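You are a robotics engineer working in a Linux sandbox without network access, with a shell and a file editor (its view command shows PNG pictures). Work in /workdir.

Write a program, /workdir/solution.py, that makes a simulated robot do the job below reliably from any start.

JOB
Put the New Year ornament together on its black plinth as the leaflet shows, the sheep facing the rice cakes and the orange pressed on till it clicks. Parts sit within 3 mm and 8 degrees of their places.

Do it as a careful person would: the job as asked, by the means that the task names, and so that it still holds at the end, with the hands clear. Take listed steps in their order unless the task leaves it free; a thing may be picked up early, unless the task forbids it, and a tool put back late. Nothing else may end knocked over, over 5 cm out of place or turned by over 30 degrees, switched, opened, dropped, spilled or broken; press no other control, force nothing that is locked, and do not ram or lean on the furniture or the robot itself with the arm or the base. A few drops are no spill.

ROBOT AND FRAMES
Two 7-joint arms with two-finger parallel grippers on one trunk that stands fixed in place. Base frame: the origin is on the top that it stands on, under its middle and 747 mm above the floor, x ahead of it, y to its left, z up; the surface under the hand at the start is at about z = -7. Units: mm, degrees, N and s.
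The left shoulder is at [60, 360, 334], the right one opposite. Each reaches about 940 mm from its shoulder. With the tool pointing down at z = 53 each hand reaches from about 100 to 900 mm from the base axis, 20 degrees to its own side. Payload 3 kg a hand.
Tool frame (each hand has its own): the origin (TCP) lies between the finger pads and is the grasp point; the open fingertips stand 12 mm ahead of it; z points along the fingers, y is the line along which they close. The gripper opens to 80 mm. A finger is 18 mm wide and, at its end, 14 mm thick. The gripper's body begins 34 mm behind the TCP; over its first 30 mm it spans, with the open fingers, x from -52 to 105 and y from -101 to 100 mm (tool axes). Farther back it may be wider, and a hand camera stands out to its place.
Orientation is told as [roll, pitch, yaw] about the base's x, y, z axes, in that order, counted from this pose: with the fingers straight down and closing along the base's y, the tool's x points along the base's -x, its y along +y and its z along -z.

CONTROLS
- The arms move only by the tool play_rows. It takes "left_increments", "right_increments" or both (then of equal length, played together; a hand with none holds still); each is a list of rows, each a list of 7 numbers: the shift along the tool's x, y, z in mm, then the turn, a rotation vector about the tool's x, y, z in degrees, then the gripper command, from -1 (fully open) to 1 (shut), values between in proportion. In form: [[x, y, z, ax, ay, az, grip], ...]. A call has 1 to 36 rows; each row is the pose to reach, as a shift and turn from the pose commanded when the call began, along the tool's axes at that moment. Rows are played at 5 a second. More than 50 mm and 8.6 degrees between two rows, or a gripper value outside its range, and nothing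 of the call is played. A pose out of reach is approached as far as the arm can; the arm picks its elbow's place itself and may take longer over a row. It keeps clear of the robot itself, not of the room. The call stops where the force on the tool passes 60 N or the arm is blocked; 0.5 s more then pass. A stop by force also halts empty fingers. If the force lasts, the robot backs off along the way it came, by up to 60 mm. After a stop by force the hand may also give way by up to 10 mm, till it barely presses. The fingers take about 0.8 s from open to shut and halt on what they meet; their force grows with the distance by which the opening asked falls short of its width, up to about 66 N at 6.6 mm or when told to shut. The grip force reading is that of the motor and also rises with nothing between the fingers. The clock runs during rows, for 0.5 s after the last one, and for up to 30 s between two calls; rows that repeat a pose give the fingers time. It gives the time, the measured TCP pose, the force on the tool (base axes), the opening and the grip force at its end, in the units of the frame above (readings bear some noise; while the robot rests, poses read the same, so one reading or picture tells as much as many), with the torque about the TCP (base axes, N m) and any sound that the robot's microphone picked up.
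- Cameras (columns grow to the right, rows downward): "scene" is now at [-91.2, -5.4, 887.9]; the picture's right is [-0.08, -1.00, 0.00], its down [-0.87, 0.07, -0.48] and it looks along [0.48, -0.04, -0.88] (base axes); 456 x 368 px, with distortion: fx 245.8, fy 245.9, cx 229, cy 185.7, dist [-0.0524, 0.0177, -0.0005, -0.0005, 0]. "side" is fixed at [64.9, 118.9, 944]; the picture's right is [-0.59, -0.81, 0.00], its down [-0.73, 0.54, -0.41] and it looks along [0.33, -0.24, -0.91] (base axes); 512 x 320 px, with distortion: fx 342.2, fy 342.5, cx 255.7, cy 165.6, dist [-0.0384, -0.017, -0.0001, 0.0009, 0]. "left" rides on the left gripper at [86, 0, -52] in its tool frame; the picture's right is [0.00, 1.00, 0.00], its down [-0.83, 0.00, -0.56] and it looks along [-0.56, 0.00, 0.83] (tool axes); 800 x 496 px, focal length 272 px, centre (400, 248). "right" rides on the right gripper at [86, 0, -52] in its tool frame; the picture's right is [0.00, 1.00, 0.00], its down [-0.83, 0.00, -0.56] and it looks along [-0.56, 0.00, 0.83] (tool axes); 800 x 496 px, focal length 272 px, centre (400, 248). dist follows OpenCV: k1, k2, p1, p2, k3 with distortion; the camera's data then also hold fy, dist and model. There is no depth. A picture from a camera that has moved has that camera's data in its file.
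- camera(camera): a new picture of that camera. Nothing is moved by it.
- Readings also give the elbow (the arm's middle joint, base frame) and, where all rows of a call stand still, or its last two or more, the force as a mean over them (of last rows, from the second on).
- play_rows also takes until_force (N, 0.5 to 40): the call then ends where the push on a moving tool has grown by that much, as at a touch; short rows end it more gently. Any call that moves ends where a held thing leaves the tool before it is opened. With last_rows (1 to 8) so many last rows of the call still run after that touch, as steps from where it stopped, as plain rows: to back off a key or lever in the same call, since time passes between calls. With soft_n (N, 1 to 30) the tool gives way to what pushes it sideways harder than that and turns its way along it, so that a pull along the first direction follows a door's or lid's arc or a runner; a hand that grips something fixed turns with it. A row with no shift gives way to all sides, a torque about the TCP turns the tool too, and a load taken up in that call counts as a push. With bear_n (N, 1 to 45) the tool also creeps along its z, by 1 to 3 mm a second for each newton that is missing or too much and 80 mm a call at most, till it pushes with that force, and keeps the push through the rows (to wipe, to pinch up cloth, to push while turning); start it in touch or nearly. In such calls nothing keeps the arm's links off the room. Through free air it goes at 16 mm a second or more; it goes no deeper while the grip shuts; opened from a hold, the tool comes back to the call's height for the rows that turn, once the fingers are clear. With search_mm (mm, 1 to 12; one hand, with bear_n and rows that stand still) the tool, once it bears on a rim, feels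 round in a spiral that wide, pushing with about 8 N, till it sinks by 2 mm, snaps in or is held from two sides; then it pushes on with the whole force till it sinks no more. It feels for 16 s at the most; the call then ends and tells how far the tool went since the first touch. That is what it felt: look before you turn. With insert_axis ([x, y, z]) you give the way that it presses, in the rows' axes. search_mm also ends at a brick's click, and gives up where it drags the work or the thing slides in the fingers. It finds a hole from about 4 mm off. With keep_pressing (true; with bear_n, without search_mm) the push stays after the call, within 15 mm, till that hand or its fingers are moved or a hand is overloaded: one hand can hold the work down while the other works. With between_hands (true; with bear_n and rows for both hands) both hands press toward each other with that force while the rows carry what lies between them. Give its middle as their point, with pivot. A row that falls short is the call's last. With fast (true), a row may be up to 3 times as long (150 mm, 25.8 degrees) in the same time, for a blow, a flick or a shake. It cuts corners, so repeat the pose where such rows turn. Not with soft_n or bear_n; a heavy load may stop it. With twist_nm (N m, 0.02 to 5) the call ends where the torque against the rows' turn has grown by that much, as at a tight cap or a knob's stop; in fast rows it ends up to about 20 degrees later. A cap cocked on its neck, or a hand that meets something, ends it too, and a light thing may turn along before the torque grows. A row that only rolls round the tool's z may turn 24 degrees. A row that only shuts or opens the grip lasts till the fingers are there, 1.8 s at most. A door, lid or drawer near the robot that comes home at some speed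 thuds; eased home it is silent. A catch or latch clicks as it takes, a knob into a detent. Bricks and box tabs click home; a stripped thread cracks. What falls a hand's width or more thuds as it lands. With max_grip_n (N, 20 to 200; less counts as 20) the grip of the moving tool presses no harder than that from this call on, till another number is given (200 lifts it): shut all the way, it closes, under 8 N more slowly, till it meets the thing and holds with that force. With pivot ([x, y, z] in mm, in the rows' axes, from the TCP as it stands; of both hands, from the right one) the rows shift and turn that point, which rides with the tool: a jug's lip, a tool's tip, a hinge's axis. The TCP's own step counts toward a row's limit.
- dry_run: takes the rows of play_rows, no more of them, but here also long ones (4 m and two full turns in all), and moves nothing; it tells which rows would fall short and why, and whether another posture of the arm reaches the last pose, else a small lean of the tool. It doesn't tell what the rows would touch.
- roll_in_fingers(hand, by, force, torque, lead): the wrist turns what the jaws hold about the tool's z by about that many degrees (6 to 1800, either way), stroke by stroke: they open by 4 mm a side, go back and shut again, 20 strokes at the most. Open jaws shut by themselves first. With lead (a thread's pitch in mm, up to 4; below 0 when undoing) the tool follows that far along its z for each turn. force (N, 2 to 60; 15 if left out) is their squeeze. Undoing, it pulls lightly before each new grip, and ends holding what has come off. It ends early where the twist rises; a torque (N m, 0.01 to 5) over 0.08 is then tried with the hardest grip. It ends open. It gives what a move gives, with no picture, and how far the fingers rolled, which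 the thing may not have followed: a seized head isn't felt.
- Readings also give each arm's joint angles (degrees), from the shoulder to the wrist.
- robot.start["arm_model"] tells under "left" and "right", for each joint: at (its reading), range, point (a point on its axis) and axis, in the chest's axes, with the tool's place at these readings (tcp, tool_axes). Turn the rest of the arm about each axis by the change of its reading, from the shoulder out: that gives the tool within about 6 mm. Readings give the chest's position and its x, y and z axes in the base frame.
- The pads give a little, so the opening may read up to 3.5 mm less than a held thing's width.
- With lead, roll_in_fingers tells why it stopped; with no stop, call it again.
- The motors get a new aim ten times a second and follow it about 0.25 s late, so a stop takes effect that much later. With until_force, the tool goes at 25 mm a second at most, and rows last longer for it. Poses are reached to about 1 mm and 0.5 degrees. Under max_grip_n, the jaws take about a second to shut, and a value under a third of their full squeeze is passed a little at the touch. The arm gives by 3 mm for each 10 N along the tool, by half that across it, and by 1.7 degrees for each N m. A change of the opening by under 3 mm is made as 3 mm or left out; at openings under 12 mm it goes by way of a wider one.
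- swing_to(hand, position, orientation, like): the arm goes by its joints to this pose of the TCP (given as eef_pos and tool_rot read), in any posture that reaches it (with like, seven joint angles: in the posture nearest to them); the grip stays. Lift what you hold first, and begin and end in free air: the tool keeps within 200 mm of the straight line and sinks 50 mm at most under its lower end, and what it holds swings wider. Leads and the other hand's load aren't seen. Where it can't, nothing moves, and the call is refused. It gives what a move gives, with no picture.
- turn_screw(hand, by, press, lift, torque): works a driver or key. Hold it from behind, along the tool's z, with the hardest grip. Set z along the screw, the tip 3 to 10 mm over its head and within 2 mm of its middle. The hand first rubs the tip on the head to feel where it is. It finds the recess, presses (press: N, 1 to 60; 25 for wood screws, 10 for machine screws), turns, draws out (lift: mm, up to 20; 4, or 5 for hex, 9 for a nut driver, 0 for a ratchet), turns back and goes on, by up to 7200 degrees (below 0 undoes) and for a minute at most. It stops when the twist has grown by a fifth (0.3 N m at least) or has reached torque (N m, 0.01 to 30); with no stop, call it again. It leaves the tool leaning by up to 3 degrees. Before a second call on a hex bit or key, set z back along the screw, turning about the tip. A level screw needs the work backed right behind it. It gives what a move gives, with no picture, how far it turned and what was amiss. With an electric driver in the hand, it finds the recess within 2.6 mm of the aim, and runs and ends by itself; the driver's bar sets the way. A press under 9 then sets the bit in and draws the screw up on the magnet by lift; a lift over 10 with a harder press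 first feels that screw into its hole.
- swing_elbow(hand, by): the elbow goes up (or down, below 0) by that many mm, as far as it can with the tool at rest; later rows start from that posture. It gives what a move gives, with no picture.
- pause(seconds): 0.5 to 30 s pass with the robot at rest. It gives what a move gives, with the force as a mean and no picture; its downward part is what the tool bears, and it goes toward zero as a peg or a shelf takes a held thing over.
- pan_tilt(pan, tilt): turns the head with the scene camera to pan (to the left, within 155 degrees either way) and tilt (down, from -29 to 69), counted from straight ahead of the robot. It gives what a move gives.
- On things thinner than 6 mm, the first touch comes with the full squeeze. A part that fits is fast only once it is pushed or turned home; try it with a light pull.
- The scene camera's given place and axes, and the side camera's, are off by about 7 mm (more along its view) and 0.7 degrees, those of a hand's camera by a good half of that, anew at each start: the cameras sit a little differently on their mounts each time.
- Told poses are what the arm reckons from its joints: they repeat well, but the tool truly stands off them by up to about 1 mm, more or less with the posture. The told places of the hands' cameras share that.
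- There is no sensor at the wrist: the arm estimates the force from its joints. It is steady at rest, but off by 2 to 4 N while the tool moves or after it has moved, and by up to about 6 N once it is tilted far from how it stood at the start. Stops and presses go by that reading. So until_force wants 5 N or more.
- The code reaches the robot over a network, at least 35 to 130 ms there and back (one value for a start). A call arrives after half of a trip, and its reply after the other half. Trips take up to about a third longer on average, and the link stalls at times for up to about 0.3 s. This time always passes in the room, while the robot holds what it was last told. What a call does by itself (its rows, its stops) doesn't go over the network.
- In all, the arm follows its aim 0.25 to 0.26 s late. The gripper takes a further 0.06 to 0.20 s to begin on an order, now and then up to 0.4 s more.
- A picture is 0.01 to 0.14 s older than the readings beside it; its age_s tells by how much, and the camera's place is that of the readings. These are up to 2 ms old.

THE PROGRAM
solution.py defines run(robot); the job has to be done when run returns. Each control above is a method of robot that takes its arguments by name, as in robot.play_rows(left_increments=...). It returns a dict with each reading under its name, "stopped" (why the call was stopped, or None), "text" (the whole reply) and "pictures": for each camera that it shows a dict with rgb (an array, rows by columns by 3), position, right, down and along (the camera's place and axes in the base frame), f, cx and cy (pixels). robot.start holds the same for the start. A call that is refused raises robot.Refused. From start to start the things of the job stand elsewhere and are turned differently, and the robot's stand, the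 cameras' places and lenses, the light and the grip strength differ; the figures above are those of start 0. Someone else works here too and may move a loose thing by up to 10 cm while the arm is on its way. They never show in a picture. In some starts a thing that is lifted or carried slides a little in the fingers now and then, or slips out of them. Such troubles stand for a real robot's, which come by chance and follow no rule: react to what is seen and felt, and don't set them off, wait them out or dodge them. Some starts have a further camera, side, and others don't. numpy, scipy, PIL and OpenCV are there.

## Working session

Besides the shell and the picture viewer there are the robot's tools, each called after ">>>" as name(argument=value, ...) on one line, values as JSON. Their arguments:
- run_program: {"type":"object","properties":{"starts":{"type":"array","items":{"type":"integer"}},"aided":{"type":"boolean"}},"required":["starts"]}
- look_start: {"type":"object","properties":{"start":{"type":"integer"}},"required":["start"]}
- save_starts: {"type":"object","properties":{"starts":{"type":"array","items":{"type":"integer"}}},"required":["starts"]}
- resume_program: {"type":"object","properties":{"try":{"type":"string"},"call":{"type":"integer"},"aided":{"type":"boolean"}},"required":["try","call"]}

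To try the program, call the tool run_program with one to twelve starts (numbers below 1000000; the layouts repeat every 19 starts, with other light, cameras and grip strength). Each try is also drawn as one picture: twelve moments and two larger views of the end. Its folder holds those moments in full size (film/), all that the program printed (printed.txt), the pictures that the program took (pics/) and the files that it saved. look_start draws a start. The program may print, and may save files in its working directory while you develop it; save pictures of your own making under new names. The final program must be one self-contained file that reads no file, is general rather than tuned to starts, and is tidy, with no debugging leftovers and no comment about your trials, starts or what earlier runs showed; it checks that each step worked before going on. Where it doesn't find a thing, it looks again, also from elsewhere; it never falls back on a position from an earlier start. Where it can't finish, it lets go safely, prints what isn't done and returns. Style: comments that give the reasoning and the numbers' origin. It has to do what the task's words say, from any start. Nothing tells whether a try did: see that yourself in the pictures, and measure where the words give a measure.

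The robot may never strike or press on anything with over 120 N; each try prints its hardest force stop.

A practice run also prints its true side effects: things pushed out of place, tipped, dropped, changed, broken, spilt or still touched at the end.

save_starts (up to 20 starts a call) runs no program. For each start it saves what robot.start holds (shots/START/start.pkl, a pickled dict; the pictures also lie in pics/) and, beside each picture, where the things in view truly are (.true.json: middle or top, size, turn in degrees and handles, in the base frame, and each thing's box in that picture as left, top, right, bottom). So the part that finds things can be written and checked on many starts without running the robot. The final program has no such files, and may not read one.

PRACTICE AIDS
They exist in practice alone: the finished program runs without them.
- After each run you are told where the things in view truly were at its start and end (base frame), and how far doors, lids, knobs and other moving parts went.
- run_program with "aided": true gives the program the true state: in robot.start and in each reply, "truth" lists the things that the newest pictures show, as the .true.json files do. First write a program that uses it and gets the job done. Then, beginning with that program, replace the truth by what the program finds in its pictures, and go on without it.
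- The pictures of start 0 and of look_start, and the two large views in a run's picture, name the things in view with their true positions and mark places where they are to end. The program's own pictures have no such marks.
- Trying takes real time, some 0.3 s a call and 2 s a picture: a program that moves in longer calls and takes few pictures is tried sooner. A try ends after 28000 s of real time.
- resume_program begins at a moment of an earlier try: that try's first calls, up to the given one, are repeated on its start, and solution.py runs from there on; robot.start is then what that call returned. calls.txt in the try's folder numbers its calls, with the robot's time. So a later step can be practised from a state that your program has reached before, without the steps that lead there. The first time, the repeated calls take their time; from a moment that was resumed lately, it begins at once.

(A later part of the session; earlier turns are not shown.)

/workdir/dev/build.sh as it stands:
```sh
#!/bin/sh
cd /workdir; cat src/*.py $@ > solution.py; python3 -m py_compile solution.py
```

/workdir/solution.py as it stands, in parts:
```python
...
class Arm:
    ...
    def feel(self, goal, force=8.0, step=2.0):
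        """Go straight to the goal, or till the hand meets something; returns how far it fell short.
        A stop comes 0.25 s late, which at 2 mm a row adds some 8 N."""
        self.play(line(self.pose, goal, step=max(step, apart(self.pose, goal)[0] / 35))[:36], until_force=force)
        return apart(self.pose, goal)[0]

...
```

```bash
cd /workdir; cat src/45_scene.py src/50_plan.py
```

```text
# ---------------------------------------------------------------- what is where

WHOLE_TABLE = (370, 0), (290, 640)  # middle and half size of the part of the table that the arms work on


def turned(name, pose):
    """The poses that look like this one."""
    return np.array([pose @ spin(a) for a in (range(0, 360, 15) if name in ROUND else [0])])


def likelihood(found):
    """For comparing fits: parts mostly stand upright, so another rest has to fit a little better."""
    score, thing = found
    return score + 0.03 * (thing.pose[2, 2] > 0.95)


class Scene:
    """The table and the things on it, as last seen."""

    def __init__(self):
        self.table = USUAL_TABLE
        self.leaflet = self.plinth = None
        self.trays, self.loose = [], []
        self.placed = {}  # the part of each step that is done
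        self.backs = {}  # where each part's back last pointed
        self.resize(USUAL_SCALE)

    def resize(self, scale):
        self.scale = scale
        self.shapes = {name: Shape(model, 1 if name in ('leaflet', 'easel') else scale) for name, model in MODELS.items()}

    def new(self, name, turn=(0, 0, 0), floor=0.0):
        """A thing turned like that, with its lowest point that far over the table."""
        shape, pose = self.shapes[name], frame(turn=turn)
        return Thing(name, shape, raised(pose, self.table + floor - carry(pose, shape.corners)[:, 2].min()))

    def others(self, *things):
        return [t for t in (self.plinth, *self.trays, *self.loose, *self.placed.values()) if t and t not in things]

    def seat(self, step):
        return self.plinth.pose @ frame(np.multiply(step.seat, self.scale))

    def goals(self, step):
        """The poses in which a part may be let go at its seat, each with a cost."""
        seat = self.seat(step)
        goals = [(0, pose) for pose in turned(step.name, seat)]
        if step.name == 'sheep':
            # The bamboo behind it is in the way of an upright hand. Tipped forward on its front edge by up
            # to 14 degrees, the sheep's base still fits its shallow socket, and falls back into it.
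            edge = frame((0, -10.7 * self.scale, 0))
            goals += [(1 + tip / 10, seat @ frame((0, 0.5, 0)) @ edge @ frame(turn=(tip, 0, 0)) @ inv(edge)) for tip in (8, 11, 14)]
        return goals

    def lifted(self, tool, part):
        """Where the hand goes with a part that it has just gripped: out of any rack or socket, or off the peg."""
        on_peg = norm(carry(inv(self.plinth.pose), part.middle)[:2] - np.multiply((0, -12), self.scale)) < 10
        return raised(tool, 65 if on_peg else 30)

    def missing(self):
        """The names of the parts whose places aren't known."""
        wanted = collections.Counter(step.name for step in STEPS)
        return list((wanted - collections.Counter(part.name for part in self.others())).elements())

    def move_plinth(self, pose):
        for part in self.placed.values():
            part.pose = pose @ inv(self.plinth.pose) @ part.pose
        self.plinth.pose = pose

    def grounded(self, thing):
        """The thing let down on to the table or, if it is a part, on to what is under most of its middle."""
        eye = np.array((*thing.middle[:2], self.table + 1000))
        rays = np.array(list(itertools.product((-9, 0, 9), (-9, 0, 9), [-1000])), float)
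        bases = [t for t in self.others() if t not in self.loose] if thing.name in RESTS else []
        drop = np.percentile(np.min([base.cast(eye, rays)[0] for base in bases] + [np.ones(9)], 0), 75)
        return thing.at(raised(thing.pose, eye[2] - 1000 * drop - thing.bottom))

    def settle(self, thing, views, others, off=6.0, shift=(0, 0, 0)):
        """Fit a resting thing that is up to off mm out; gives its support and the thing."""
        views = sorted((v for v in views if v.shows(v.project(thing.middle), -thing.shape.radius)),
                       key=lambda v: norm(v.pose[:3, 3] - thing.middle))[:4]
        if not views:
            return 0, thing
        axis = thing.pose[:3, 2]
        rolls = thing.name in ('bamboo', *ROUND) and abs(axis[2]) < 0.3
        tilt = 0.3 if abs(axis[2]) > 0.99 else 4
        pivot, roll = frame(thing.middle) @ spin(np.degrees(np.arctan2(axis[1], axis[0]))), 30 if rolls else tilt
        if thing.name in RACKS and axis[2] > 0.99:  # a board may lean in its rack
            pivot, roll = thing.pose, 2
        slack = off, off, 0.6, roll, tilt, 12 * min(1, 50 / thing.shape.radius)
        reach = np.clip(off * views[0].focal / norm(views[0].pose[:3, 3] - thing.middle), 3, 14)
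        return fit(thing, views, slack, reach, others, pivot, shift)

    def pin_down(self, thing, views, others, off=6.0):
        """Like settle. But an edge may be taken for its neighbour, so a poor fit is begun again from all round."""
        fits = [self.settle(thing, views, others, min(off, 4))]
        if 'tray' in thing.name:  # set off by its rim's thickness, it still fits fairly
            fits += [self.settle(thing.at(fits[0][1].pose @ frame((x, y, 0))), views, others, 2)
                     for x in (-4, 0, 4) for y in (-4, 0, 4) if x or y]
        if fits[0][0] < SURE:
            fits += [self.settle(thing, views, others, 0.75 * off, carry(spin(a), (0, off, 0))) for a in range(0, 360, 60)]
        return best_of(fits, CHANCE)

    def best_twin(self, thing, views, others):
        """Like settle, for the best of the poses that the thing may have been mistaken for and its own."""
        poses = [thing.pose @ twin for twin in [np.eye(4), *TWINS.get(thing.name, [])]]
        return max((self.settle(thing.at(pose), views, others, 3) for pose in poses), key=likelihood)

    def chart(self, views, area=WHOLE_TABLE, step=3.0, blind=()):
        """A map of that part of the table, leaving out the leaflet, which has pictures of all the parts."""
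        return Map(views, (*area[0], self.table), np.array(area[1]), step, [t for t in (self.leaflet, *blind) if t])

    def find(self, name, chart, yaws=(-180, 180), floor=0.0):
        """The likeliest place on the chart for one more thing of that name, lying any way, and its support."""
        others, finds = [o for o in self.others() if not o.name == name == 'plinth'], []
        taken = [o.middle for o in others if (o.name in RESTS) == (name in RESTS)]
        solids = [self.plinth] if name in RESTS else []
        for turn in RESTS.get(name, [(0, 0, 0)]):
            thing = self.new(name, turn, floor)
            step = min(30, np.degrees(1.5 * chart.step / np.abs(thing.shape.corners[:, :2]).max()))
            turns = np.zeros(1) if name in ROUND and turn[1] % 180 == 0 else np.arange(*yaws, step)
            guesses = [t for t in map(self.grounded, chart.search(thing, turns, 14))
                       if all(norm(t.middle - middle) > 18 for middle in taken) and all(t.distance(o) > -7 for o in solids)]
            fits = [self.settle(t, chart.views, others, 2 * chart.step) for t in guesses[:5 if finds else 10]]
            if fits:
                best = best_of(fits)[1]
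                best = self.pin_down(self.grounded(best), chart.views, others, 1.5 * chart.step)[1]
                finds.append(self.best_twin(best, chart.views, others))
                if finds[-1][0] > SURE and name not in ROUND:  # those look much the same either way up
                    break
        return max(finds, key=likelihood, default=(0, None))

    def find_tray(self, chart):
        """Add a tray, turned so that its rack fits, with the screen or the sign that stands in that rack."""
        score, tray = self.find('tray', chart, (0, 180))
        if score < DOUBTED:
            return
        # It is only 20 mm longer than wide, so a quarter turn about any of its corners fits two of its sides as well.
        across = best_of([self.settle(tray.at(tray.pose @ frame((x, y, 0), (0, 0, 90))), chart.views, self.others(), 5)
                          for x in (-10, 0, 10) for y in (-10, 0, 10)])[1]
        options = []
        for name, tray, turn in itertools.product(RACKS, (tray, across), (0, 180)):
            if all(other.name != name + ' tray' for other in self.trays):
                whole = Thing(name + ' tray', self.shapes[name + ' tray'], tray.pose @ spin(turn))
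                whole = self.settle(whole, chart.views, self.others(), 4)[1]
                score, part = self.settle(self.racked(whole), chart.views, self.others() + [whole], 2)
                options.append((score + 2 * support(whole, chart.views, self.others() + [part])[0], whole, part))
        _, whole, part = best_of(options)
        self.backs.setdefault(part.name, part.pose[:3, 1])
        self.trays.append(self.grounded(self.pin_down(self.grounded(whole), chart.views, self.others() + [part], 3)[1]))

    def racked(self, tray):
        name = tray.name.split()[0]
        return Thing(name, self.shapes[name], tray.pose @ frame(np.multiply(RACKS[name], self.scale)))

    def find_missing(self, views, area=WHOLE_TABLE):
        """Look in the pictures for whatever has no known place. The plinth's colours are much like the
        parts', so it comes last."""
        chart = self.chart(views, area, blind=[self.plinth, *self.placed.values()])
        for _ in range(2 - len(self.trays)):
            self.find_tray(chart)
        for name in self.missing():
            for score, part in self.candidates(name, chart):
                if score > FOUND:
                    if name in RACKS and part.pose[:3, 1] @ self.backs.get(name, UP) < 0:  # its two faces look the same
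                        part = part.at(part.pose @ spin(180))
                    self.loose.append(part)
                    break

    def candidates(self, name, chart):
        """Places for a part with their supports: in its rack, anywhere on the chart, and close by or on the plinth."""
        for tray in self.trays:
            if tray.name == name + ' tray':
                yield self.pin_down(self.racked(tray), chart.views, self.others(), 2)
        yield self.find(name, chart, floor=FLOOR / 2)
        chart = self.chart(chart.views, (self.plinth.middle[:2], (190, 190)))
        score, part = best_of([self.find(name, chart, floor=floor) for floor in (0, SLAB, STAND)])
        yield score - 0.08, part


# ---------------------------------------------------------------- planning

HOVER = 70.0  # the hand looks at a part from this far back, and leaves it by as much
MOST_LEAN = 65.0

Grip = collections.namedtuple('Grip', 'pose width cost')  # pose: the tool in the part's frame
# A way to fetch a part: the posture to begin in, where the tool grips and how wide the jaws come there,
# the legs to over the part, and the rest of the way.
Pick = collections.namedtuple('Pick', 'arm joints grip tool opening legs rest')


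@functools.lru_cache(None)
def grips(name, shape, scale):
    """The ways to hold a part: both pads meet it well, and the hand's body stays off it. The pads are soft,
    so a part that they meet far from their middles tips over between them, and a small slide loses it."""
    found = []
    for point, yaws, cost in PINCHES[name]:
        for yaw, lean, back in itertools.product(yaws, range(-135, 136, 15), (0, 3, 5, 7, 9, 11)):
            pose = backed(tool_pose(np.multiply(point, scale), yaw) @ frame(turn=(0, lean, 0)), back)
            points = carry(inv(pose), shape.cloud)
            x, y, z = points.T
            passed, padded = y[(np.abs(x) < 10) & (z < 13)], points[(np.abs(x) < 9) & (-7 < z) & (z < 12)]
            if len(padded) and np.ptp(passed) - np.ptp(padded[:, 1]) < 0.8:
                ends = padded[:, 1].min(), padded[:, 1].max()
                off = max(norm(padded[np.abs(padded[:, 1] - end) < 0.6].mean(0)[::2] - (0, 2.5)) for end in ends)
                pose = pose @ frame((0, sum(ends) / 2, 0))
                if off < 7.5 and HAND.distance(carry(inv(pose), shape.cloud[z < -25])).min(initial=99) > 3:
                    found.append(Grip(pose, np.ptp(ends), cost + 0.025 * off ** 2 + 0.03 * back))
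    return found


def lean_cost(tool):
    lean = np.degrees(np.arccos(max(-1, min(1, -tool[2, 2]))))
    return (lean / 40) ** 2 if lean < MOST_LEAN else np.inf


def stretch_cost(arm, tool):
    """An arm works best with its wrist some 480 mm from its shoulder. It hardly folds to under 290, and on its way
    down the wrist passes the shoulder's height."""
    wrist = tool[:3, 3] - 210 * tool[:3, 2] - arm.shoulder
    return ((norm(wrist) - 480) / 350) ** 2 + max(0, 310 - norm((*wrist[:2], max(wrist[2], 0)))) / 15


class Planner:
    """Finds grips and ways that keep clear of the scene as it is now, leaving out the part in question."""

    def __init__(self, scene, part=None, leeway=0.0):
        self.scene, self.things = scene, scene.others(part)
        self.leeway = leeway  # a plan that is under way may cut its margins by this much
        easel = [Thing('easel', scene.shapes['easel'], scene.leaflet.pose)] if scene.leaflet else []
        # The screen has play in its slot, and may lean either way.
        leaning = [t.at(t.pose @ frame(turn=(lean, 0, 0))) for t in self.things if t.name == 'screen' for lean in (-3, 3)]
        self.room = Room(scene.table, [carry(t.pose, t.shape.cloud) for t in self.things + easel + leaning])
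        self.top = max((carry(t.pose, t.shape.corners)[:, 2].max() - scene.table for t in self.things), default=0)

    def stance_cost(self, tool, gap, part, depth=0.0):
        """How bad it is to stand there round a part, to get away along the fingers or straight up out of a
        socket that deep, and to see the part or the socket's rim from there."""
        floor, body, fingers = part.bottom, np.inf, np.inf
        if fingertips(tool, gap) < floor + 1 - self.leeway:
            return np.inf
        for pose in [backed(tool, way) for way in (0, 12, 35, HOVER)] + [raised(tool, (depth + 30) * k) for k in (0.3, 0.6, 1)]:
            body, fingers = np.minimum((body, fingers), self.room.hand_clearance(pose, gap, floor))
            if body < 2 - self.leeway or fingers < 1.2 - self.leeway:
                return np.inf
        eye, target = carry(raised(tool, 15), CAMERA), part.pose[:3, 3] + depth * UP if depth else part.middle
        hidden = any(thing.cast(eye, (target - eye)[None])[0][0] < 0.8 for thing in self.things)
        return (max(0, 15 - body) / 9) ** 2 + (max(0, 7 - fingers) / 4) ** 2 + hidden

    def clear(self, poses, gap, held, margin):
        for pose in poses:
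            if min(self.room.hand_clearance(pose, gap)) < margin - self.leeway:
                return False
            if held and self.room.part_clearance(pose @ held.pose, held.shape) < min(margin, 15) - self.leeway:
                return False
        return True

    def reach(self, arm, joints, poses):
        """The joints at the end of a path, if the arm can follow it with its links clear."""
        track = arm.model.follow(joints, poses, 4 - 2 * self.leeway)
        if track is not None and all(self.room.arm_clearance(arm, q, pose) > 5 - 3 * self.leeway
                                     for q, pose in zip(track[::-2], poses[::-2])):
            return track[-1] if track else joints

    def route(self, arm, joints, start, goal, gap, held=None, lowest=0):
        """Up, across and down again: the three legs and the joints at their end, or None. Things may have been
        moved, so it crosses over the tallest of them. It may bow forward, as the arm can't fold tightly
        enough to pass close by its shoulder."""
        hang = max(12, goal[2, 3] - carry(goal @ held.pose, held.shape.corners)[:, 2].min()) if held else 12
        level = max(min(start[2, 3], goal[2, 3]), self.scene.table + max(lowest, self.top + hang + 12))
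        for extra, bow in itertools.product((0, 360, -360), (0, 70, 140)):
            if abs(wrap(unfold(goal)[3] - unfold(start)[3]) + extra) > 320 or bow > norm(goal[:2, 3] - start[:2, 3]) / 2:
                continue
            for height in np.arange(level, max(level, 400) + 1, 35):
                a, b = (raised(pose, max(0, height - pose[2, 3])) for pose in (start, goal))
                across = line(a, b, extra, 20, bow)
                ends = across[:2] + across[-2:] + line(b, goal, step=20)
                if self.clear(across[2:-2], gap, held, 22 - 4 * self.leeway) and self.clear(ends, gap, held, 2):
                    legs = [line(start, a), line(a, b, extra, bow=bow), line(b, goal)]
                    legs = [[] if np.allclose(leg[-1], begin) else leg for leg, begin in zip(legs, (start, a, b))]
                    end = self.reach(arm, joints, sum(legs, []))
                    if end is not None:
                        return legs, end
                    break

    def postures(self, arm, tool):
        """Postures high over the table from which the arm may come down to that pose."""
        x, y, _ = backed(tool, 150)[:3, 3] - arm.shoulder
        bearing = np.clip(np.degrees(np.arctan2(y, x)), -75, 75)
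        for elbow, turns in itertools.product((0, 30, -30), (0, 360, -360)):
            joints = arm.posture(bearing, unfold(tool)[3] + turns, elbow)
            roll = np.clip(joints[6], *arm.model.limits[:, 6] + (10, -10))
            if abs(roll - joints[6]) < 40:  # the other joints can make up for that much
                yield np.r_[joints[:6], roll]

    def placings(self, arm, part, grip, goals, depth):
        """The best few goals to which that arm can take a part in that grip, with their costs, best first."""
        def rated():
            rough = [(cost + lean_cost(goal @ grip.pose) + stretch_cost(arm, goal @ grip.pose), goal) for cost, goal in goals]
            for cost, goal in sorted((option for option in rough if option[0] < np.inf), key=lambda option: option[0]):
                cost += self.stance_cost(goal @ grip.pose, grip.width + RELEASE, part.at(goal), depth)
                if cost < np.inf:
                    yield cost, goal

        return sorted(itertools.islice(rated(), 16), key=lambda option: option[0])

    def carries(self, arm, joints, start, part, grip, options, depth):
        """Ways to get the part from start to those goals, best first: each goal, the legs to over it, and the
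        legs down to it and away."""
        def effort(option):
            return option[0] + abs(wrap(unfold(option[1] @ grip.pose)[3] - unfold(start)[3])) / 400

        for _, goal in sorted(options, key=effort)[:8]:
            tool = goal @ grip.pose
            over = raised(tool, depth + 25)
            way = self.route(arm, joints, start, over, grip.width, part.at(inv(grip.pose)))
            rest = [line(over, tool), line(tool, backed(tool, HOVER))]
            if way and self.reach(arm, way[1], sum(rest, [])) is not None:
                yield goal, way[0], rest

    def picks(self, arms, part, goals, depth, shunned=(), patience=200, askew=False):
        """Arms, postures and grips that take the part to one of the goals, best first. Candidates are rated by their
        leans at first, and fully only when they come to the top. With askew, the jaws may also come at the sheep
        off its square and turn it as they shut; that hold is good enough for moving it aside."""
        ways = grips(part.name, part.shape, self.scene.scale) if goals else []
        placings = functools.lru_cache(None)(lambda arm, k: self.placings(arm, part, ways[k], goals, depth))
        queue, count, poses = [], itertools.count(), [(0, pose) for pose in turned(part.name, part.pose)]
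        if askew and part.name == 'sheep':
            poses += [(abs(a), frame(part.middle) @ spin(a) @ frame(-part.middle) @ part.pose) for a in (-30, -15, 15, 30)]
        for (k, grip), arm in itertools.product(enumerate(ways), arms):
            tools = [(twist, pose @ grip.pose) for twist, pose in poses if not twist or grip.width < 30]
            tools = [(twist, tool) for twist, tool in tools if lean_cost(tool) < np.inf]
            least = tools and min(cost + lean_cost(goal @ grip.pose) + stretch_cost(arm, goal @ grip.pose) for cost, goal in goals)
            queue += [(grip.cost + twist / 6 + least + lean_cost(tool) + stretch_cost(arm, tool), next(count), least, 0,
                       (arm, k, tool, min(grip.width + twist / 3 + SPARE, OPEN))) for twist, tool in tools if least < np.inf]
        heapq.heapify(queue)
        failed = list(shunned) * 2
        while queue and len(failed) < 2 * len(shunned) + patience:
            cost, _, assumed, counted, candidate = heapq.heappop(queue)
            arm, k, tool, opening = candidate
            # What is like a failed try comes later.
            cost += sum(other is arm and np.trace(pose[:3, :3].T @ tool[:3, :3]) > 2.5 for other, pose in failed[counted:])
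            if assumed is not None:
                cost += self.stance_cost(tool, opening, part)
                cost += placings(arm, k)[0][0] - assumed if cost < np.inf and placings(arm, k) else np.inf
            if cost == np.inf:
                continue
            if queue and cost > queue[0][0]:
                heapq.heappush(queue, (cost, next(count), None, len(failed), candidate))
                continue
            failed.append((arm, tool))
            hover, lifted = backed(tool, HOVER), self.scene.lifted(tool, part)
            down_and_up = [line(hover, tool), line(tool, lifted)]
            for joints in self.postures(arm, tool):
                way = self.route(arm, joints, arm.model.forward(joints)[0], hover, opening)
                end = self.reach(arm, way[1], sum(down_and_up, [])) if way else None
                onward = end is not None and next(self.carries(arm, end, lifted, part, ways[k], placings(arm, k), depth), None)
                if onward:
                    yield Pick(arm, joints, ways[k], tool, opening, way[0], down_and_up + onward[1] + onward[2])
                    break

    def spots(self, part):
        """The most open places to set a part down, with their costs: flat ones on the trays, and on the table
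        between the job's own things, where nothing foreign lies."""
        scene, reach = self.scene, 0.8 * part.shape.radius + 8
        known = [carry(t.pose, t.shape.corners)[:, :2] for t in self.things]
        hull = ConvexHull(np.vstack(known + [carry(scene.leaflet.pose, [(-150, -98, 0), (150, -98, 0)])[:, :2]])).equations
        spots = np.mgrid[200:620:12, -500:500:12].reshape(2, -1).T
        heights = self.room.points[:, 2] - scene.table
        rims, standing = (cKDTree(self.room.points[heights > least, :2]).query(spots)[0] for least in (FLOOR + 2, 26))
        costs = (np.maximum(130 - standing, 0) / 80) ** 2 + (norm(spots - (420, 0), axis=1) / 450) ** 2
        costs[(rims < reach) | ((spots @ hull[:, :2].T + hull[:, 2]).max(1) > -reach)] = np.inf
        for _ in range(6):
            if costs.min() < np.inf:
                yield costs.min(), spots[costs.argmin()]
                costs[norm(spots - spots[costs.argmin()], axis=1) < 70] = np.inf

    def stations(self, part, turns):
        """Goals for setting a part down for a while, in any of these attitudes."""
        return [(cost, self.scene.grounded(part.at(frame((*(spot - part.at(turn).middle[:2]), 0)) @ turn)).pose)
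                for cost, spot in self.spots(part) for turn in turns]

    def waypoints(self, part, seat):
        """Lists of goals that bring a part nearer to how it is to stand at its seat, the most helpful first."""
        scene, yaws = self.scene, [spin(heading(seat) + a) for a in range(0, 360, 60)]
        now = part.pose.copy()
        now[:3, 3] = 0
        if part.name in RACKS:  # these can't stand by themselves
            yield [(0, scene.racked(tray).pose @ spin(a)) for tray in scene.trays if tray.name == part.name + ' tray' for a in (0, 180)]
        else:
            for rest in (frame(turn=turn) for turn in RESTS[part.name]):
                if rest[2, 2] > min(now[2, 2] + 0.2, 0.99):
                    yield self.stations(part, [yaw @ rest for yaw in yaws])
        if now[2, 2] < 0.9:
            yield self.stations(part, [yaw @ now for yaw in yaws])

    def detours(self, arms, part, step):
        """For a part that no grip takes straight to its seat: what to move first, and to which goals. Best
        are those from which the seat can be reached. If the part is boxed in, a neighbour has to go."""
        scene, doubtful = self.scene, []

        def onward(goal):
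            return any(self.picks(arms, part.at(goal), scene.goals(step), step.depth * scene.scale, patience=4))

        for goals in self.waypoints(part, scene.seat(step)):
            goals = [(cost, goal) for cost, goal in goals if max(apart(goal, part.pose)) > 30]
            if any(self.picks(arms, part, goals, RACK_DEPTH, patience=100, askew=True)):
                yield part, [(cost, goal) for cost, goal in goals if onward(goal)]
                doubtful.append((part, goals))
        yield from doubtful
        for other in sorted(scene.loose, key=lambda other: norm(other.middle - part.middle))[1:4]:
            if norm(other.middle - part.middle) < 150:
                yield other, [(cost, goal) for cost, goal in next(Planner(scene, other).waypoints(other, other.pose))
                              if norm(other.at(goal).middle - part.middle) > 150]
```

```bash
cd /workdir; cat src/40_vision.py
```

```text
# ---------------------------------------------------------------- seeing
# A thing is measured by laying its model's edges on the edges in pictures of the hands' cameras.

LEAST, TYPICAL, MOST = np.array(list(PAINTS.values()), np.float32).transpose(2, 0, 1)
VIVID = [list(PAINTS).index(paint) for paint in ('red', 'orange', 'gold', 'green', 'white')]
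BLUR = np.float32([0.06, 0.1, 0.2])  # how softly a paint's range ends, in each of its measures
MOUNT_SLACK = [3, 3, 5, 0.4, 0.4, 0.4]  # how far a hand's camera is off its told pose, as the robot's description has it
SURE, FOUND, DOUBTED = 0.5, 0.3, 0.2  # a thing in its place has a support of 0.4 to 0.8, a mere guess of about 0.1
CHANCE, CLEARLY = 0.04, 0.06  # by chance, a wrong fit may be better than the right one by the first, hardly by the second


def likeness(tones, paint):
    """1 where a colour lies in the paint's range, falling to 0 outside it."""
    excess = np.maximum(np.maximum(LEAST[paint] - tones, tones - MOST[paint]), 0) / BLUR
    return np.exp(-0.5 * (excess ** 2).sum(-1))


class Thing:
    """A model and where it is."""

    def __init__(self, name, shape, pose):
        self.name, self.shape, self.pose = name, shape, pose

    def at(self, pose):
        return Thing(self.name, self.shape, pose)

    @property
    def middle(self):
        return carry(self.pose, self.shape.middle)

    @property
    def bottom(self):
        return carry(self.pose, self.shape.corners)[:, 2].min()

    def distance(self, other):
        """How far it is from another thing; below 0 where it reaches into that."""
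        return other.shape.distance(carry(inv(other.pose) @ self.pose, self.shape.cloud[::5])).min()

    def cast(self, origin, rays):
        back = inv(self.pose)
        return self.shape.cast(carry(back, origin), rays @ back[:3, :3].T)


class View:
    """A picture from a hand's camera."""

    def __init__(self, picture, arm):
        self.arm, self.tool, self.told = arm, arm.pose, frame(picture['position'])
        self.told[:3, :3] = Rotation.from_matrix(np.c_[picture['right'], picture['down'], picture['along']]).as_matrix()
        self.focal, self.centre = picture['f'], np.array([picture['cx'], picture['cy']]) - 0.5
        self.rgb = picture['rgb'].astype(np.float32)
        # Paper, fingers and cakes are white, so the palest tenth of the picture shows its colour cast.
        colours = self.rgb[::3, ::3].reshape(-1, 3)
        colours = colours[colours.max(1) <= max(249, np.median(colours.max(1)))]
        self.white = np.median(colours[colours.min(1) >= np.percentile(colours.min(1), 90)], 0) + 1
        self.fingers = [Thing('finger', FINGER, self.tool @ finger) for finger in finger_frames(arm.gap)]
        self.held = [arm.held.at(self.tool @ arm.held.pose)] if arm.held else []

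    @property
    def pose(self):
        return self.told @ self.arm.mount_error

    def project(self, points):
        local = carry(inv(self.pose), points)
        return self.centre + self.focal * local[..., :2] / np.maximum(local[..., 2:], 1)

    def rays(self, pixels):
        return np.c_[(pixels - self.centre) / self.focal, np.ones(len(pixels))] @ self.pose[:3, :3].T

    def shows(self, pixels, margin=4):
        return (np.abs(pixels - self.centre) < self.centre - margin).all(-1)

    def colours(self, pixels):
        return cv2.remap(self.rgb, pixels.astype(np.float32), None, cv2.INTER_LINEAR)

    def tones(self, colours):
        """The measures in which PAINTS are told; the 0.08 keeps the grain of dark places down."""
        return np.log(colours / self.white + 0.08) @ np.float32([[1, 0, 0.5], [-1, 1, 0.5], [0, -1, 0]])

    def hidden(self, points, others):
        """Which points lie behind the fingers, what they hold or the other things."""
        eye, hidden = self.pose[:3, 3], np.zeros(len(points), bool)
        rays = points - eye
        lengths = norm(rays, axis=1)
        for other in self.fingers + self.held + list(others):
            to = other.middle - eye
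            near = ~hidden & (norm(np.cross(rays, to), axis=1) < other.shape.radius * lengths)
            if near.any():
                hidden[near] = (1 - other.cast(eye, rays[near])[0]) * lengths[near] > 0.3
        return hidden


def outline(thing, eye, focal, spacing, wanted=None):
    """Points on the edges of a thing that show from the eye, spacing pixels apart; for each a step of one
    pixel across the edge, and the paints before and behind that step."""
    shape, back = thing.shape, inv(thing.pose)
    edges, origin = shape.edges, carry(back, eye)
    first, second = edges[:, 6:9] @ origin + edges[:, 9] > 0, edges[:, 10:13] @ origin + edges[:, 13] > 0
    sharp = (edges[:, 6:9] * edges[:, 10:13]).sum(1) < 0.5  # gentler creases are shaded smoothly
    edges = edges[(first != second) | first & sharp]
    a, b = carry(thing.pose, edges[:, :3]) - eye, carry(thing.pose, edges[:, 3:6]) - eye
    across = np.cross(a, b)
    lengths = focal * norm(across, axis=1) / (norm(a, axis=1) * norm(b, axis=1))
    marks = np.arange(spacing / 2, lengths.sum(), spacing)
    k = np.searchsorted(np.cumsum(lengths), marks)
    rays = a[k] + ((np.cumsum(lengths)[k] - marks) / lengths[k])[:, None] * (b - a)[k]
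    steps = across[k] * (norm(rays, axis=1) / norm(across[k], axis=1) / focal)[:, None]
    keep = np.flatnonzero(wanted(eye + rays)) if wanted else np.arange(len(rays))
    keep = keep[(1 - thing.cast(eye, rays[keep])[0]) * norm(rays[keep], axis=1) < 0.3]
    rays, steps = rays[keep], steps[keep]
    far, piece, face = [r.reshape(2, -1) for r in thing.cast(eye, np.vstack([rays - 0.7 * steps, rays + 0.7 * steps]))]
    paints, normals = np.where(np.isfinite(far), shape.paints[piece], 0), shape.planes[face, :3]
    jump = np.abs(np.diff(np.minimum(far, 9), axis=0))[0] * norm(rays, axis=1) > 4
    real = (paints[0] != paints[1]) | (paints[0] > 0) & (jump | ((normals[0] * normals[1]).sum(1) < 0.5))
    return eye + rays[real], steps[real], paints[:, real]


class Edges:
    """A thing's outline in one view, with the offset and the strength of the picture's edge at each point."""

    def __init__(self, thing, view, reach, others=(), spacing=3):
        points, steps, paints = outline(thing, view.pose[:3, 3], view.focal, spacing,
                                        lambda points: view.shows(view.project(points)))
        clear = ~(view.hidden(points - 3 * steps, others) | view.hidden(points + 3 * steps, others))
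        self.view, self.points, paints = view, points[clear], paints[:, clear]
        pixels = view.project(self.points)
        along = view.project(self.points + 0.01 * np.cross(self.points - view.pose[:3, 3], steps[clear])) - pixels
        along /= norm(along, axis=1)[:, None]
        self.normals = along @ [[0, -1], [1, 0]]
        self.counts = np.where(paints[0] == paints[1], 0.4, 1.0)  # a crease shows only in a lucky light
        self.offsets = self.strengths = np.zeros(0)
        if not len(pixels):
            return
        self.counts /= cKDTree(pixels).query_ball_point(pixels, spacing / 3, return_length=True)  # edges may coincide
        offsets = np.arange(-reach - 1.5, reach + 1.6, 0.5)
        lines = pixels[:, None] + offsets[:, None] * self.normals[:, None]
        strips = [view.colours(lines + side * along[:, None]) for side in (-1, 0, 1)]
        colours = sum(strips) / 3
        change, sideways = norm(colours[:, 2:] - colours[:, :-2], axis=2), norm(strips[2] - strips[0], axis=2)[:, 3:-3]
        before, here, after = change[:, 1:-3], change[:, 2:-2], change[:, 3:-1]
        tones = view.tones(colours)
        # An edge counts if it is distinct, runs the right way, and has the right paints on its two sides.
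        least = 4 + 0.05 * norm(colours[:, 3:-3], axis=2)
        strength = here ** 2 / (here ** 2 + least ** 2 + 0.6 * sideways ** 2) * (here >= before) * (here > after)
        seen, expected = (tones[:, 6:] - tones[:, :-6]) / BLUR, (TYPICAL[paints[1]] - TYPICAL[paints[0]]) / BLUR
        agreement = (seen * expected[:, None]).sum(2) / (norm(seen, axis=2) * norm(expected, axis=1)[:, None] + 1e-6)
        sure = np.clip(norm(expected, axis=1) / 2 - 0.5, 0, 1)[:, None]
        strength *= 1 - sure * np.clip(0.6 - 1.2 * agreement, 0, 1)
        strength *= (0.6 + 0.4 * likeness(tones[:, :-6], paints[0, :, None])) * (0.6 + 0.4 * likeness(tones[:, 6:], paints[1, :, None]))
        offsets = offsets[3:-3] + 0.25 * (before - after) / np.minimum(before - 2 * here + after, -1e-6)
        best = np.arange(len(pixels)), (strength * np.exp(-(np.minimum(np.abs(offsets), 99) / reach) ** 2)).argmax(1)
        self.strengths = strength[best]
        self.offsets = np.where(self.strengths > 0, offsets[best], 0)
        # The models are good to about 0.15 mm. Errors along an outline hang together, so many points
        # tell little more than twenty.
        noise = np.hypot(0.15 + reach / 15, 0.15 * view.focal / norm(self.points - view.pose[:3, 3], axis=1))
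        self.weights = self.strengths * self.counts / (1 + (self.offsets / (0.3 + reach / 4)) ** 2) ** 2
        self.weights *= 20 / (20 + len(pixels)) / noise ** 2

    def slopes(self):
        """How far the offsets move with a shift of each point along the base's axes."""
        local = carry(inv(self.view.pose), self.points)
        slopes = self.view.focal / local[:, 2:] * np.c_[self.normals, -(self.normals * local[:, :2]).sum(1) / local[:, 2]]
        return slopes @ self.view.pose[:3, :3].T


def support(thing, views, others=()):
    """The share of a thing's outline that the pictures bear out, and how many of its points they show."""
    found = shown = 0
    for view in views:
        edges = Edges(thing, view, 2, others)
        found += (edges.counts * edges.strengths * np.exp(-(edges.offsets / 1.3) ** 2)).sum()
        shown += edges.counts.sum()
    return found / (shown + 3), shown


def fit(thing, views, slack, reach, others=(), pivot=None, shift=(0, 0, 0)):
    """The thing moved onto its edges in the pictures, which are looked for that many pixels far at first; gives its
    support, and the thing. slack is how far it may be off, in shifts along and turns about the axes of pivot.
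    The fit begins with the shift, of which it keeps only as much as the edges call for."""
    pivot, slack = frame(thing.middle) if pivot is None else pivot, np.array(slack, float)
    start, unknowns = inv(pivot) @ thing.pose, np.r_[shift, np.zeros(3)]
    thing = thing.at(pivot @ frame(shift) @ start)
    for reach in np.geomspace(reach, 1.5, 5):
        normal, pull = np.diag(slack ** -2), -unknowns / slack ** 2
        for view in views:
            edges = Edges(thing, view, reach, others, max(2.5, reach * 0.7))
            if len(edges.points):
                slopes, levers = edges.slopes() @ pivot[:3, :3], carry(inv(pivot), edges.points) - unknowns[:3]
                rows = np.c_[slopes, np.radians(np.cross(levers, slopes))]
                normal += rows.T @ (rows * edges.weights[:, None])
                pull += rows.T @ (edges.offsets * edges.weights)
        unknowns += np.linalg.solve(normal, pull)
        thing = thing.at(pivot @ frame(unknowns[:3], unknowns[3:]) @ start)
    return support(thing, views, others)[0], thing


def best_of(fits, doubt=0.0):
    """The best of some pairs of a support and a thing; to beat the first, another has to be better by doubt."""
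    return max(fits, key=lambda found: found[0] + doubt * (found is fits[0]))


def best_fit(guesses, views, slack, reach, others=(), pivot=None, doubt=0.0):
    """The support of the guess that fits best, and that guess fitted."""
    return best_of([fit(guess, views, slack, reach, others, pivot) for guess in guesses], doubt)


class Calibration:
    """The kit's scale, the table's height and how the cameras sit, from pictures of the plinth from several sides.
    The plinth is found in each picture by itself, and all is then set to bring its corners to where they were found."""

    def __init__(self):
        self.corners = Shape(MODELS['plinth']).corners[::10]
        self.marks = []  # for each hand, its pictures with the corners' pixels
        self.unknowns = np.array([USUAL_SCALE, USUAL_TABLE])  # then, for each hand: the plinth's x, y and yaw, and the mount's error

    def plinth(self, unknowns):
        return Thing('plinth', Shape(MODELS['plinth'], unknowns[0]), frame((*unknowns[-9:-7], unknowns[1])) @ spin(unknowns[-7]))

    def sighted(self, plinth, view, good):
        """A mount may be 10 mm off, too far for the edges to pull the plinth in; so a poor fit is begun again from all round."""
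        slack = 8, 8, 12, 0.7, 0.7, 3
        fits = [best_fit([plinth], [view], slack, 6)]
        for z in 0, -11, 11:
            if best_of(fits)[0] < good:
                guesses = [plinth.at(frame((x, y, z)) @ plinth.pose) for x in (-12, -4, 4, 12) for y in (-12, -4, 4, 12)]
                fits.append(best_fit(guesses, [view], slack, 9))
        return best_of(fits, CHANCE)

    def misses(self, unknowns, marks):
        misses = [(unknowns[:2] - (USUAL_SCALE, USUAL_TABLE)) / (0.03, 6)]
        for own, row in zip(marks, unknowns[2:].reshape(-1, 9)):
            points = carry(frame((*row[:2], unknowns[1])) @ spin(row[2]), self.corners * unknowns[0])
            misses.append(row[3:] / MOUNT_SLACK)
            for view, pixels in own:
                view.arm.mount_error = frame(row[3:6], row[6:])
                misses.append((view.project(points) - pixels).ravel())
        return misses

    def add(self, views, pose):
        """Take in one hand's pictures of a plinth at about that pose. Gives the plinth, or None if they don't agree."""
        unknowns = np.r_[self.unknowns, pose[:2, 3], heading(pose), np.zeros(6)]
        for good in SURE, FOUND, FOUND:
            plinth = self.plinth(unknowns)
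            fits = [self.sighted(plinth, view, good) for view in views]
            marks = self.marks + [[(view, view.project(carry(seen.pose, self.corners * unknowns[0])))
                                   for view, (score, seen) in zip(views, fits) if score > DOUBTED]]
            unknowns = least_squares(lambda x: np.concatenate(self.misses(x, marks)), unknowns, loss='soft_l1', x_scale='jac').x
            misses = self.misses(unknowns, marks)[-len(views):]
        if len(marks[-1]) == len(views) > 3 and np.sqrt(np.square(misses).mean(1)).max() < 1:  # good ones miss by 0.2 pixels
            self.marks, self.unknowns = marks, unknowns
            return self.plinth(unknowns)


class Map:
    """Pictures laid on level planes and averaged, to find where a model's view from above fits in."""
    TURNS = 8  # directions of edges that are told apart

    def __init__(self, views, centre, half, step, blind=()):
        self.views, self.step, self.layers = views, step, {}
        self.size = tuple(int(2 * h / step) for h in half)
        self.corner = np.array(centre[:2]) - half
        self.pictures = []
        for view in views:
            fine = step * view.focal / max(view.pose[2, 3] - centre[2], 80)  # pixels to a cell
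            clear = np.ones(view.rgb.shape[:2], np.uint8)
            for thing in view.fingers + view.held + list(blind):
                for piece in thing.shape.pieces:
                    cv2.fillConvexPoly(clear, cv2.convexHull(view.project(carry(thing.pose, piece)).astype(np.int32)), 0)
            self.pictures.append(np.dstack([cv2.GaussianBlur(view.rgb, (0, 0), 0.3 * fine), cv2.erode(clear, np.ones((9, 9)))]))

    def layer(self, height):
        """For each cell at that height, how like each paint it is and how like an edge in each direction."""
        if height not in self.layers:
            total, seen = np.zeros((len(PAINTS) + self.TURNS, *self.size[::-1]), np.float32), 0
            cells = np.array([[self.step, 0, self.corner[0]], [0, self.step, self.corner[1]], [0, 0, height], [0, 0, 1]])
            for view, picture in zip(self.views, self.pictures):
                lens = np.array([[view.focal, 0, view.centre[0]], [0, view.focal, view.centre[1]], [0, 0, 1]])
                warp = lens @ inv(view.pose)[:3] @ cells
                flat = cv2.warpPerspective(picture, warp, self.size, flags=cv2.INTER_LINEAR | cv2.WARP_INVERSE_MAP)
                depth = warp[2, 0] * np.arange(self.size[0]) + warp[2, 1] * np.arange(self.size[1])[:, None] + warp[2, 2]
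                weight = cv2.erode(flat[..., 3], np.ones((3, 3))) * (depth > 20) * np.float32(300 / np.maximum(depth, 150))
                tones = view.tones(flat[..., :3])
                gx, gy = [cv2.Sobel(tones / BLUR, -1, k, 1 - k, scale=1 / 8) for k in (1, 0)]
                xx, xy, yy = [(a * b) @ np.ones(3, np.float32) for a, b in ((gx, gx), (gx, gy), (gy, gy))]
                for paint in range(1, len(PAINTS)):
                    total[paint] += weight * likeness(tones, paint)
                for k, a in enumerate(np.arange(self.TURNS) * 2 * np.pi / self.TURNS):
                    along = np.maximum(((xx - yy) * float(np.cos(a)) + 2 * xy * float(np.sin(a))) / (xx + yy + 0.12), 0)
                    total[len(PAINTS) + k] += weight * cv2.dilate(along ** 2, np.ones((2, 2)))
                seen = seen + weight
            self.layers[height] = total / (seen + 0.3)
        return self.layers[height]

    def match(self, points, slopes, paints, weights, yaw):
        """For each cell, the weighted sum of what lies under a set of marks that is centred there and turned
        by yaw. A mark asks for its paint or, where it has none, for an edge with its slope."""
        (w, h), total, rise = self.size, np.zeros(self.size[::-1], np.float32), 2 * self.step
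        shifts = np.round(carry(spin(yaw), points)[:, :2] / self.step).astype(int)
        kinds = np.where(paints, paints, len(PAINTS) + np.round((slopes + yaw) * self.TURNS / 180).astype(int) % self.TURNS)
        for z, kind, (x, y), weight in zip(points[:, 2].tolist(), kinds, shifts.tolist(), weights.tolist()):
            layer = self.layer(rise * round(z / rise))
            total[max(-y, 0):h - y, max(-x, 0):w - x] += weight * layer[kind, max(y, 0):h + y, max(x, 0):w + x]
        return total

    def search(self, thing, yaws, count):
        """The best few places for a thing that lies as this one does, turned by any of the yaws."""
        thing = thing.at(frame((*-thing.middle[:2], 0)) @ thing.pose)
        eye, radius = thing.middle + 3000 * UP, thing.shape.radius
        points, steps, paints = outline(thing, eye, 3000 / self.step, max(1.0, radius / self.step / 12),
                                        lambda points: points[:, 2] < 150)  # what is higher shows in too few views
        # Each edge should show, with the thing's paint on its side of it and not on the other.
        marks = [(point, np.degrees(np.arctan2(step[1], step[0])), 0, 1) for point, step in zip(points, steps)]
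        for side, way in (0, -1), (1, 1):
            for point, step, paint, other in zip(points, steps, paints[side], paints[1 - side]):
                if paint and paint != other:
                    marks += [(point + way * step, 0, paint, 0.6), (point - way * step * (1 if other else 2), 0, paint, -0.6)]
        marks = [*map(np.array, zip(*marks))]
        scores = np.array([self.match(*marks, yaw) for yaw in yaws]) / len(points)
        # And none of its vivid paints may be missing.
        rays = np.c_[np.mgrid[-radius:radius:24j, -radius:radius:24j].reshape(2, -1).T, np.full(576, -3000)]
        far, piece, _ = thing.cast(eye, rays)
        hit = np.isfinite(far)
        points, paints = eye + rays[hit] * far[hit, None], thing.shape.paints[piece[hit]]
        for paint in VIVID:
            patch = points[paints == paint]
            if len(patch) > 0.06 * len(points):
                patch = patch[::len(patch) // 12 + 1]
                ones = np.ones(len(patch), int)
                scores *= np.minimum([0.3 + 1.4 * self.match(patch, ones, paint * ones, ones / len(ones), yaw) for yaw in yaws], 1)
        found, spread = [], int(max(12, radius / 3) / self.step)
        for _ in range(count):
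            k, y, x = np.unravel_index(scores.argmax(), scores.shape)
            place = frame((*(self.corner + (x * self.step, y * self.step)), 0)) @ spin(yaws[k])
            found.append(thing.at(place @ thing.pose))
            scores[np.abs(wrap(yaws - yaws[k])) < 60, max(y - spread, 0):y + spread, max(x - spread, 0):x + spread] = 0
        return found
```

```bash
cd /workdir; ls runs/022_start51 | head -20; cat runs/022_start51/printed.txt | head; tail -3 runs/022_start51/calls.txt | cut -c1-200; cat dev/trace.py | head -80
```

```text
calls.txt
film
film.png
pics
printed.txt
solution.py
trace.txt
views
views.pkl
The ornament is together.
403 619.3 s play_rows
404 622.3 s swing_to
405 626.0 s swing_to


# ================= development tracing (not part of the final program)
import pickle, time, traceback, os
np.set_printoptions(precision=2, suppress=True, linewidth=200)
_log = open('trace.txt', 'w'); _views = []; _truth = [None]; os.makedirs('views', exist_ok=True); _n = [0]; _t0 = time.process_time(); _depth = [0]
def _p(*a): print('%4d %4.0f' % (_n[0], time.process_time() - _t0), '  ' * _depth[0], *a, file=_log, flush=True)
def _vec(M): return np.r_[M[:3, 3], turn_of(M)]
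def _show(x):
    if isinstance(x, Thing): return '%s%s' % (x.name, _vec(x.pose).round(1))
    if isinstance(x, Arm): return x.side
    if isinstance(x, View): return 'view%d' % x.n
    if isinstance(x, Pick): return 'Pick(%s %s grip%s w%.1f)' % (x.arm.side, x.joints.round(), unfold(x.grip.pose).round(1), x.grip.width)
    if isinstance(x, Step): return x.name
    if isinstance(x, np.ndarray): return str((unfold(x) if x.shape == (4, 4) else x).round(1))
    if isinstance(x, (list, tuple)): return '[%d]' % len(x) if len(x) > 5 else '(' + ', '.join(map(_show, x)) + ')'
    if isinstance(x, (float, np.floating)): return '%.2f' % x
    return str(x)[:60] if not isinstance(x, Map) else 'map'
def _wrap(cls, name, enter=False, after=None):
    f = getattr(cls, name, None)
    if f is None: return
    def g(self, *a, **k):
        if enter: _p('>', name, *map(_show, a))
        _depth[0] += enter
        try: r = f(self, *a, **k)
        except Trouble as e:
            _p('!', name, e); raise
        finally: _depth[0] -= enter
        if not enter or r is not None or after: _p('<' if enter else '=', name, *([] if enter else map(_show, a[:2])), '->', _show(r), after(self, *a) if after else '')
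        return r
    setattr(cls, name, g)
class _Robot:
    def __init__(s, r): s.r = r; s.start = r.start; s.Refused = r.Refused
    def __getattr__(s, name):
        def g(**k):
            o = getattr(s.r, name)(**k); _n[0] += 1
            if name == 'camera': _truth[0] = o.get('truth')
            opts = {a: b for a, b in k.items() if 'increments' not in a and a != 'insert_axis'}
            if name == 'play_rows':
                side = 'left' if 'left_increments' in k else 'right'; rows = k[side + '_increments']
                extra = [l for l in o['text'].split('\n') if l and not l.startswith(('time_s', 'left_', 'right_', 'chest', 'head', 'left joints', 'right joints', 'stopped', 'stops so'))]
                if opts or o['stopped'] or len(rows) <= 2 and not np.any(np.round(rows[-1][:6], 3)) or extra:
                    _p('play', side[0], len(rows), np.round(rows[-1], 1), opts, '| pos', o[side + '_eef_pos'], 'F', o[side + '_force'], 'gap', o[side + '_finger_gap'], o[side + '_grip_force'], '|', (o['stopped'] or '').split('): ')[-1][:45], extra or '')
            elif name == 'dry_run' and 'every row' not in o['text']: _p('dry', o['text'][:200])
            return o
        return g
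_init = View.__init__
_play = Arm.play
def _pl(self, poses, **o):
    r = _play(self, poses, **o); w, t = apart(self.pose, poses[-1])
    if not o and (w > 3 or t > 2): _p('MISS', self.side, _vec(inv(poses[-1]) @ self.pose).round(1), self.joints)
    return r
Arm.play = _pl
def _vinit(self, picture, arm):
    _init(self, picture, arm); self.n = len(_views)
    _views.append(dict(side=arm.side, pose=arm.pose.copy(), gap=arm.gap, call=_n[0], held=arm.held and (arm.held.name, arm.held.pose), state=_state(), truth=_truth[0], joints=arm.joints, pic={**picture, 'rgb': None}))
    open('views/%d.bin' % self.n, 'wb').write(cv2.imencode('.png', picture['rgb'])[1].tobytes())
View.__init__ = _vinit
_job = [None]
def _state():
    j = _job[0]; sc = j.scene; d = lambda t: t and (t.name, t.pose.copy())
    return dict(table=sc.table, scale=sc.scale, leaflet=d(sc.leaflet), plinth=d(sc.plinth), trays=[*map(d, sc.trays)], loose=[*map(d, sc.loose)],
                placed=[*map(d, sc.placed.values())], steps=[STEPS.index(k) for k in sc.placed], mounts={a.side: a.mount_error.copy() for a in j.arms}, busy=j.busy and j.busy.side,
                held={a.side: (d(a.held), a.opening) for a in j.arms})
_jinit = Job.__init__
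def _ji(self, robot): _jinit(self, robot); _job[0] = self
Job.__init__ = _ji
_wrap(Job, 'survey', True, lambda j: 'scale %.3f table %.1f ' % (j.scene.scale, j.scene.table) + ' '.join(_show(t) for t in j.scene.others()))
_wrap(Job, 'calibrate', True, lambda j, arm, v: _vec(arm.mount_error))
for _name in 'do', 'take', 'insert', 'search_table', 'look_round', 'press', 'press_from_above', 'put_down', 'lower', 'inspect', 'verify', 'aim', 'finish': _wrap(Job, _name, True)
_wrap(Job, 'recheck'); _wrap(Job, 'bring'); _wrap(Job, 'misfit'); _wrap(Job, 'look_at')
_wrap(Job, 'watch_held', after=lambda j, arm, *a: arm.held and unfold(inv(arm.held.pose)))
_wrap(Job, 'watch_plinth', after=lambda j, *a: _show(j.scene.plinth))
_wrap(Scene, 'find'); _wrap(Job, 'fetch'); _wrap(Job, 'way_to'); _wrap(Arm, 'feel')
_settle = Scene.pin_down
def _st(self, thing, views, others, *a, **k):
    r = _settle(self, thing, views, others, *a, **k)
    if sys._getframe(1).f_code.co_name in ('take', 'insert', 'find_missing', 'seated'): _p('settle', thing.name, _show(views), '%.2f' % r[0], _vec(inv(thing.pose) @ r[1].pose))
    return r
import sys
```

```bash
cd /workdir; cp -r src src_v6; cat > src/00_head.py <<'EOF'
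"""Put the New Year ornament together on its plinth, in the leaflet's order.

The hands' cameras are first calibrated on the plinth, which also gives the kit's size and the table's height.
Everything else is found by laying models of the kit on their pictures. One arm works at a time: it takes a part
in a grip that has room both where the part lies and at its seat, lines it up with part and socket in one picture,
and lets it down by feel. Each step is then checked in a picture, and taken up again from how things are if a part
has slipped, has been moved or doesn't sit.
"""
EOF
dev/build.sh && head -12 solution.py && grep -n -i -E "truth|pickle|open\(|start [0-9]|run [0-9]|trial|debug" solution.py; awk 'length>140' solution.py | wc -l
```

```text
"""Put the New Year ornament together on its plinth, in the leaflet's order.

The hands' cameras are first calibrated on the plinth, which also gives the kit's size and the table's height.
Everything else is found by laying models of the kit on their pictures. One arm works at a time: it takes a part
in a grip that has room both where the part lies and at its seat, lines it up with part and socket in one picture,
and lets it down by feel. Each step is then checked in a picture, and taken up again from how things are if a part
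has slipped, has been moved or doesn't sit.
"""
import collections
import functools
import heapq
import itertools
0
```

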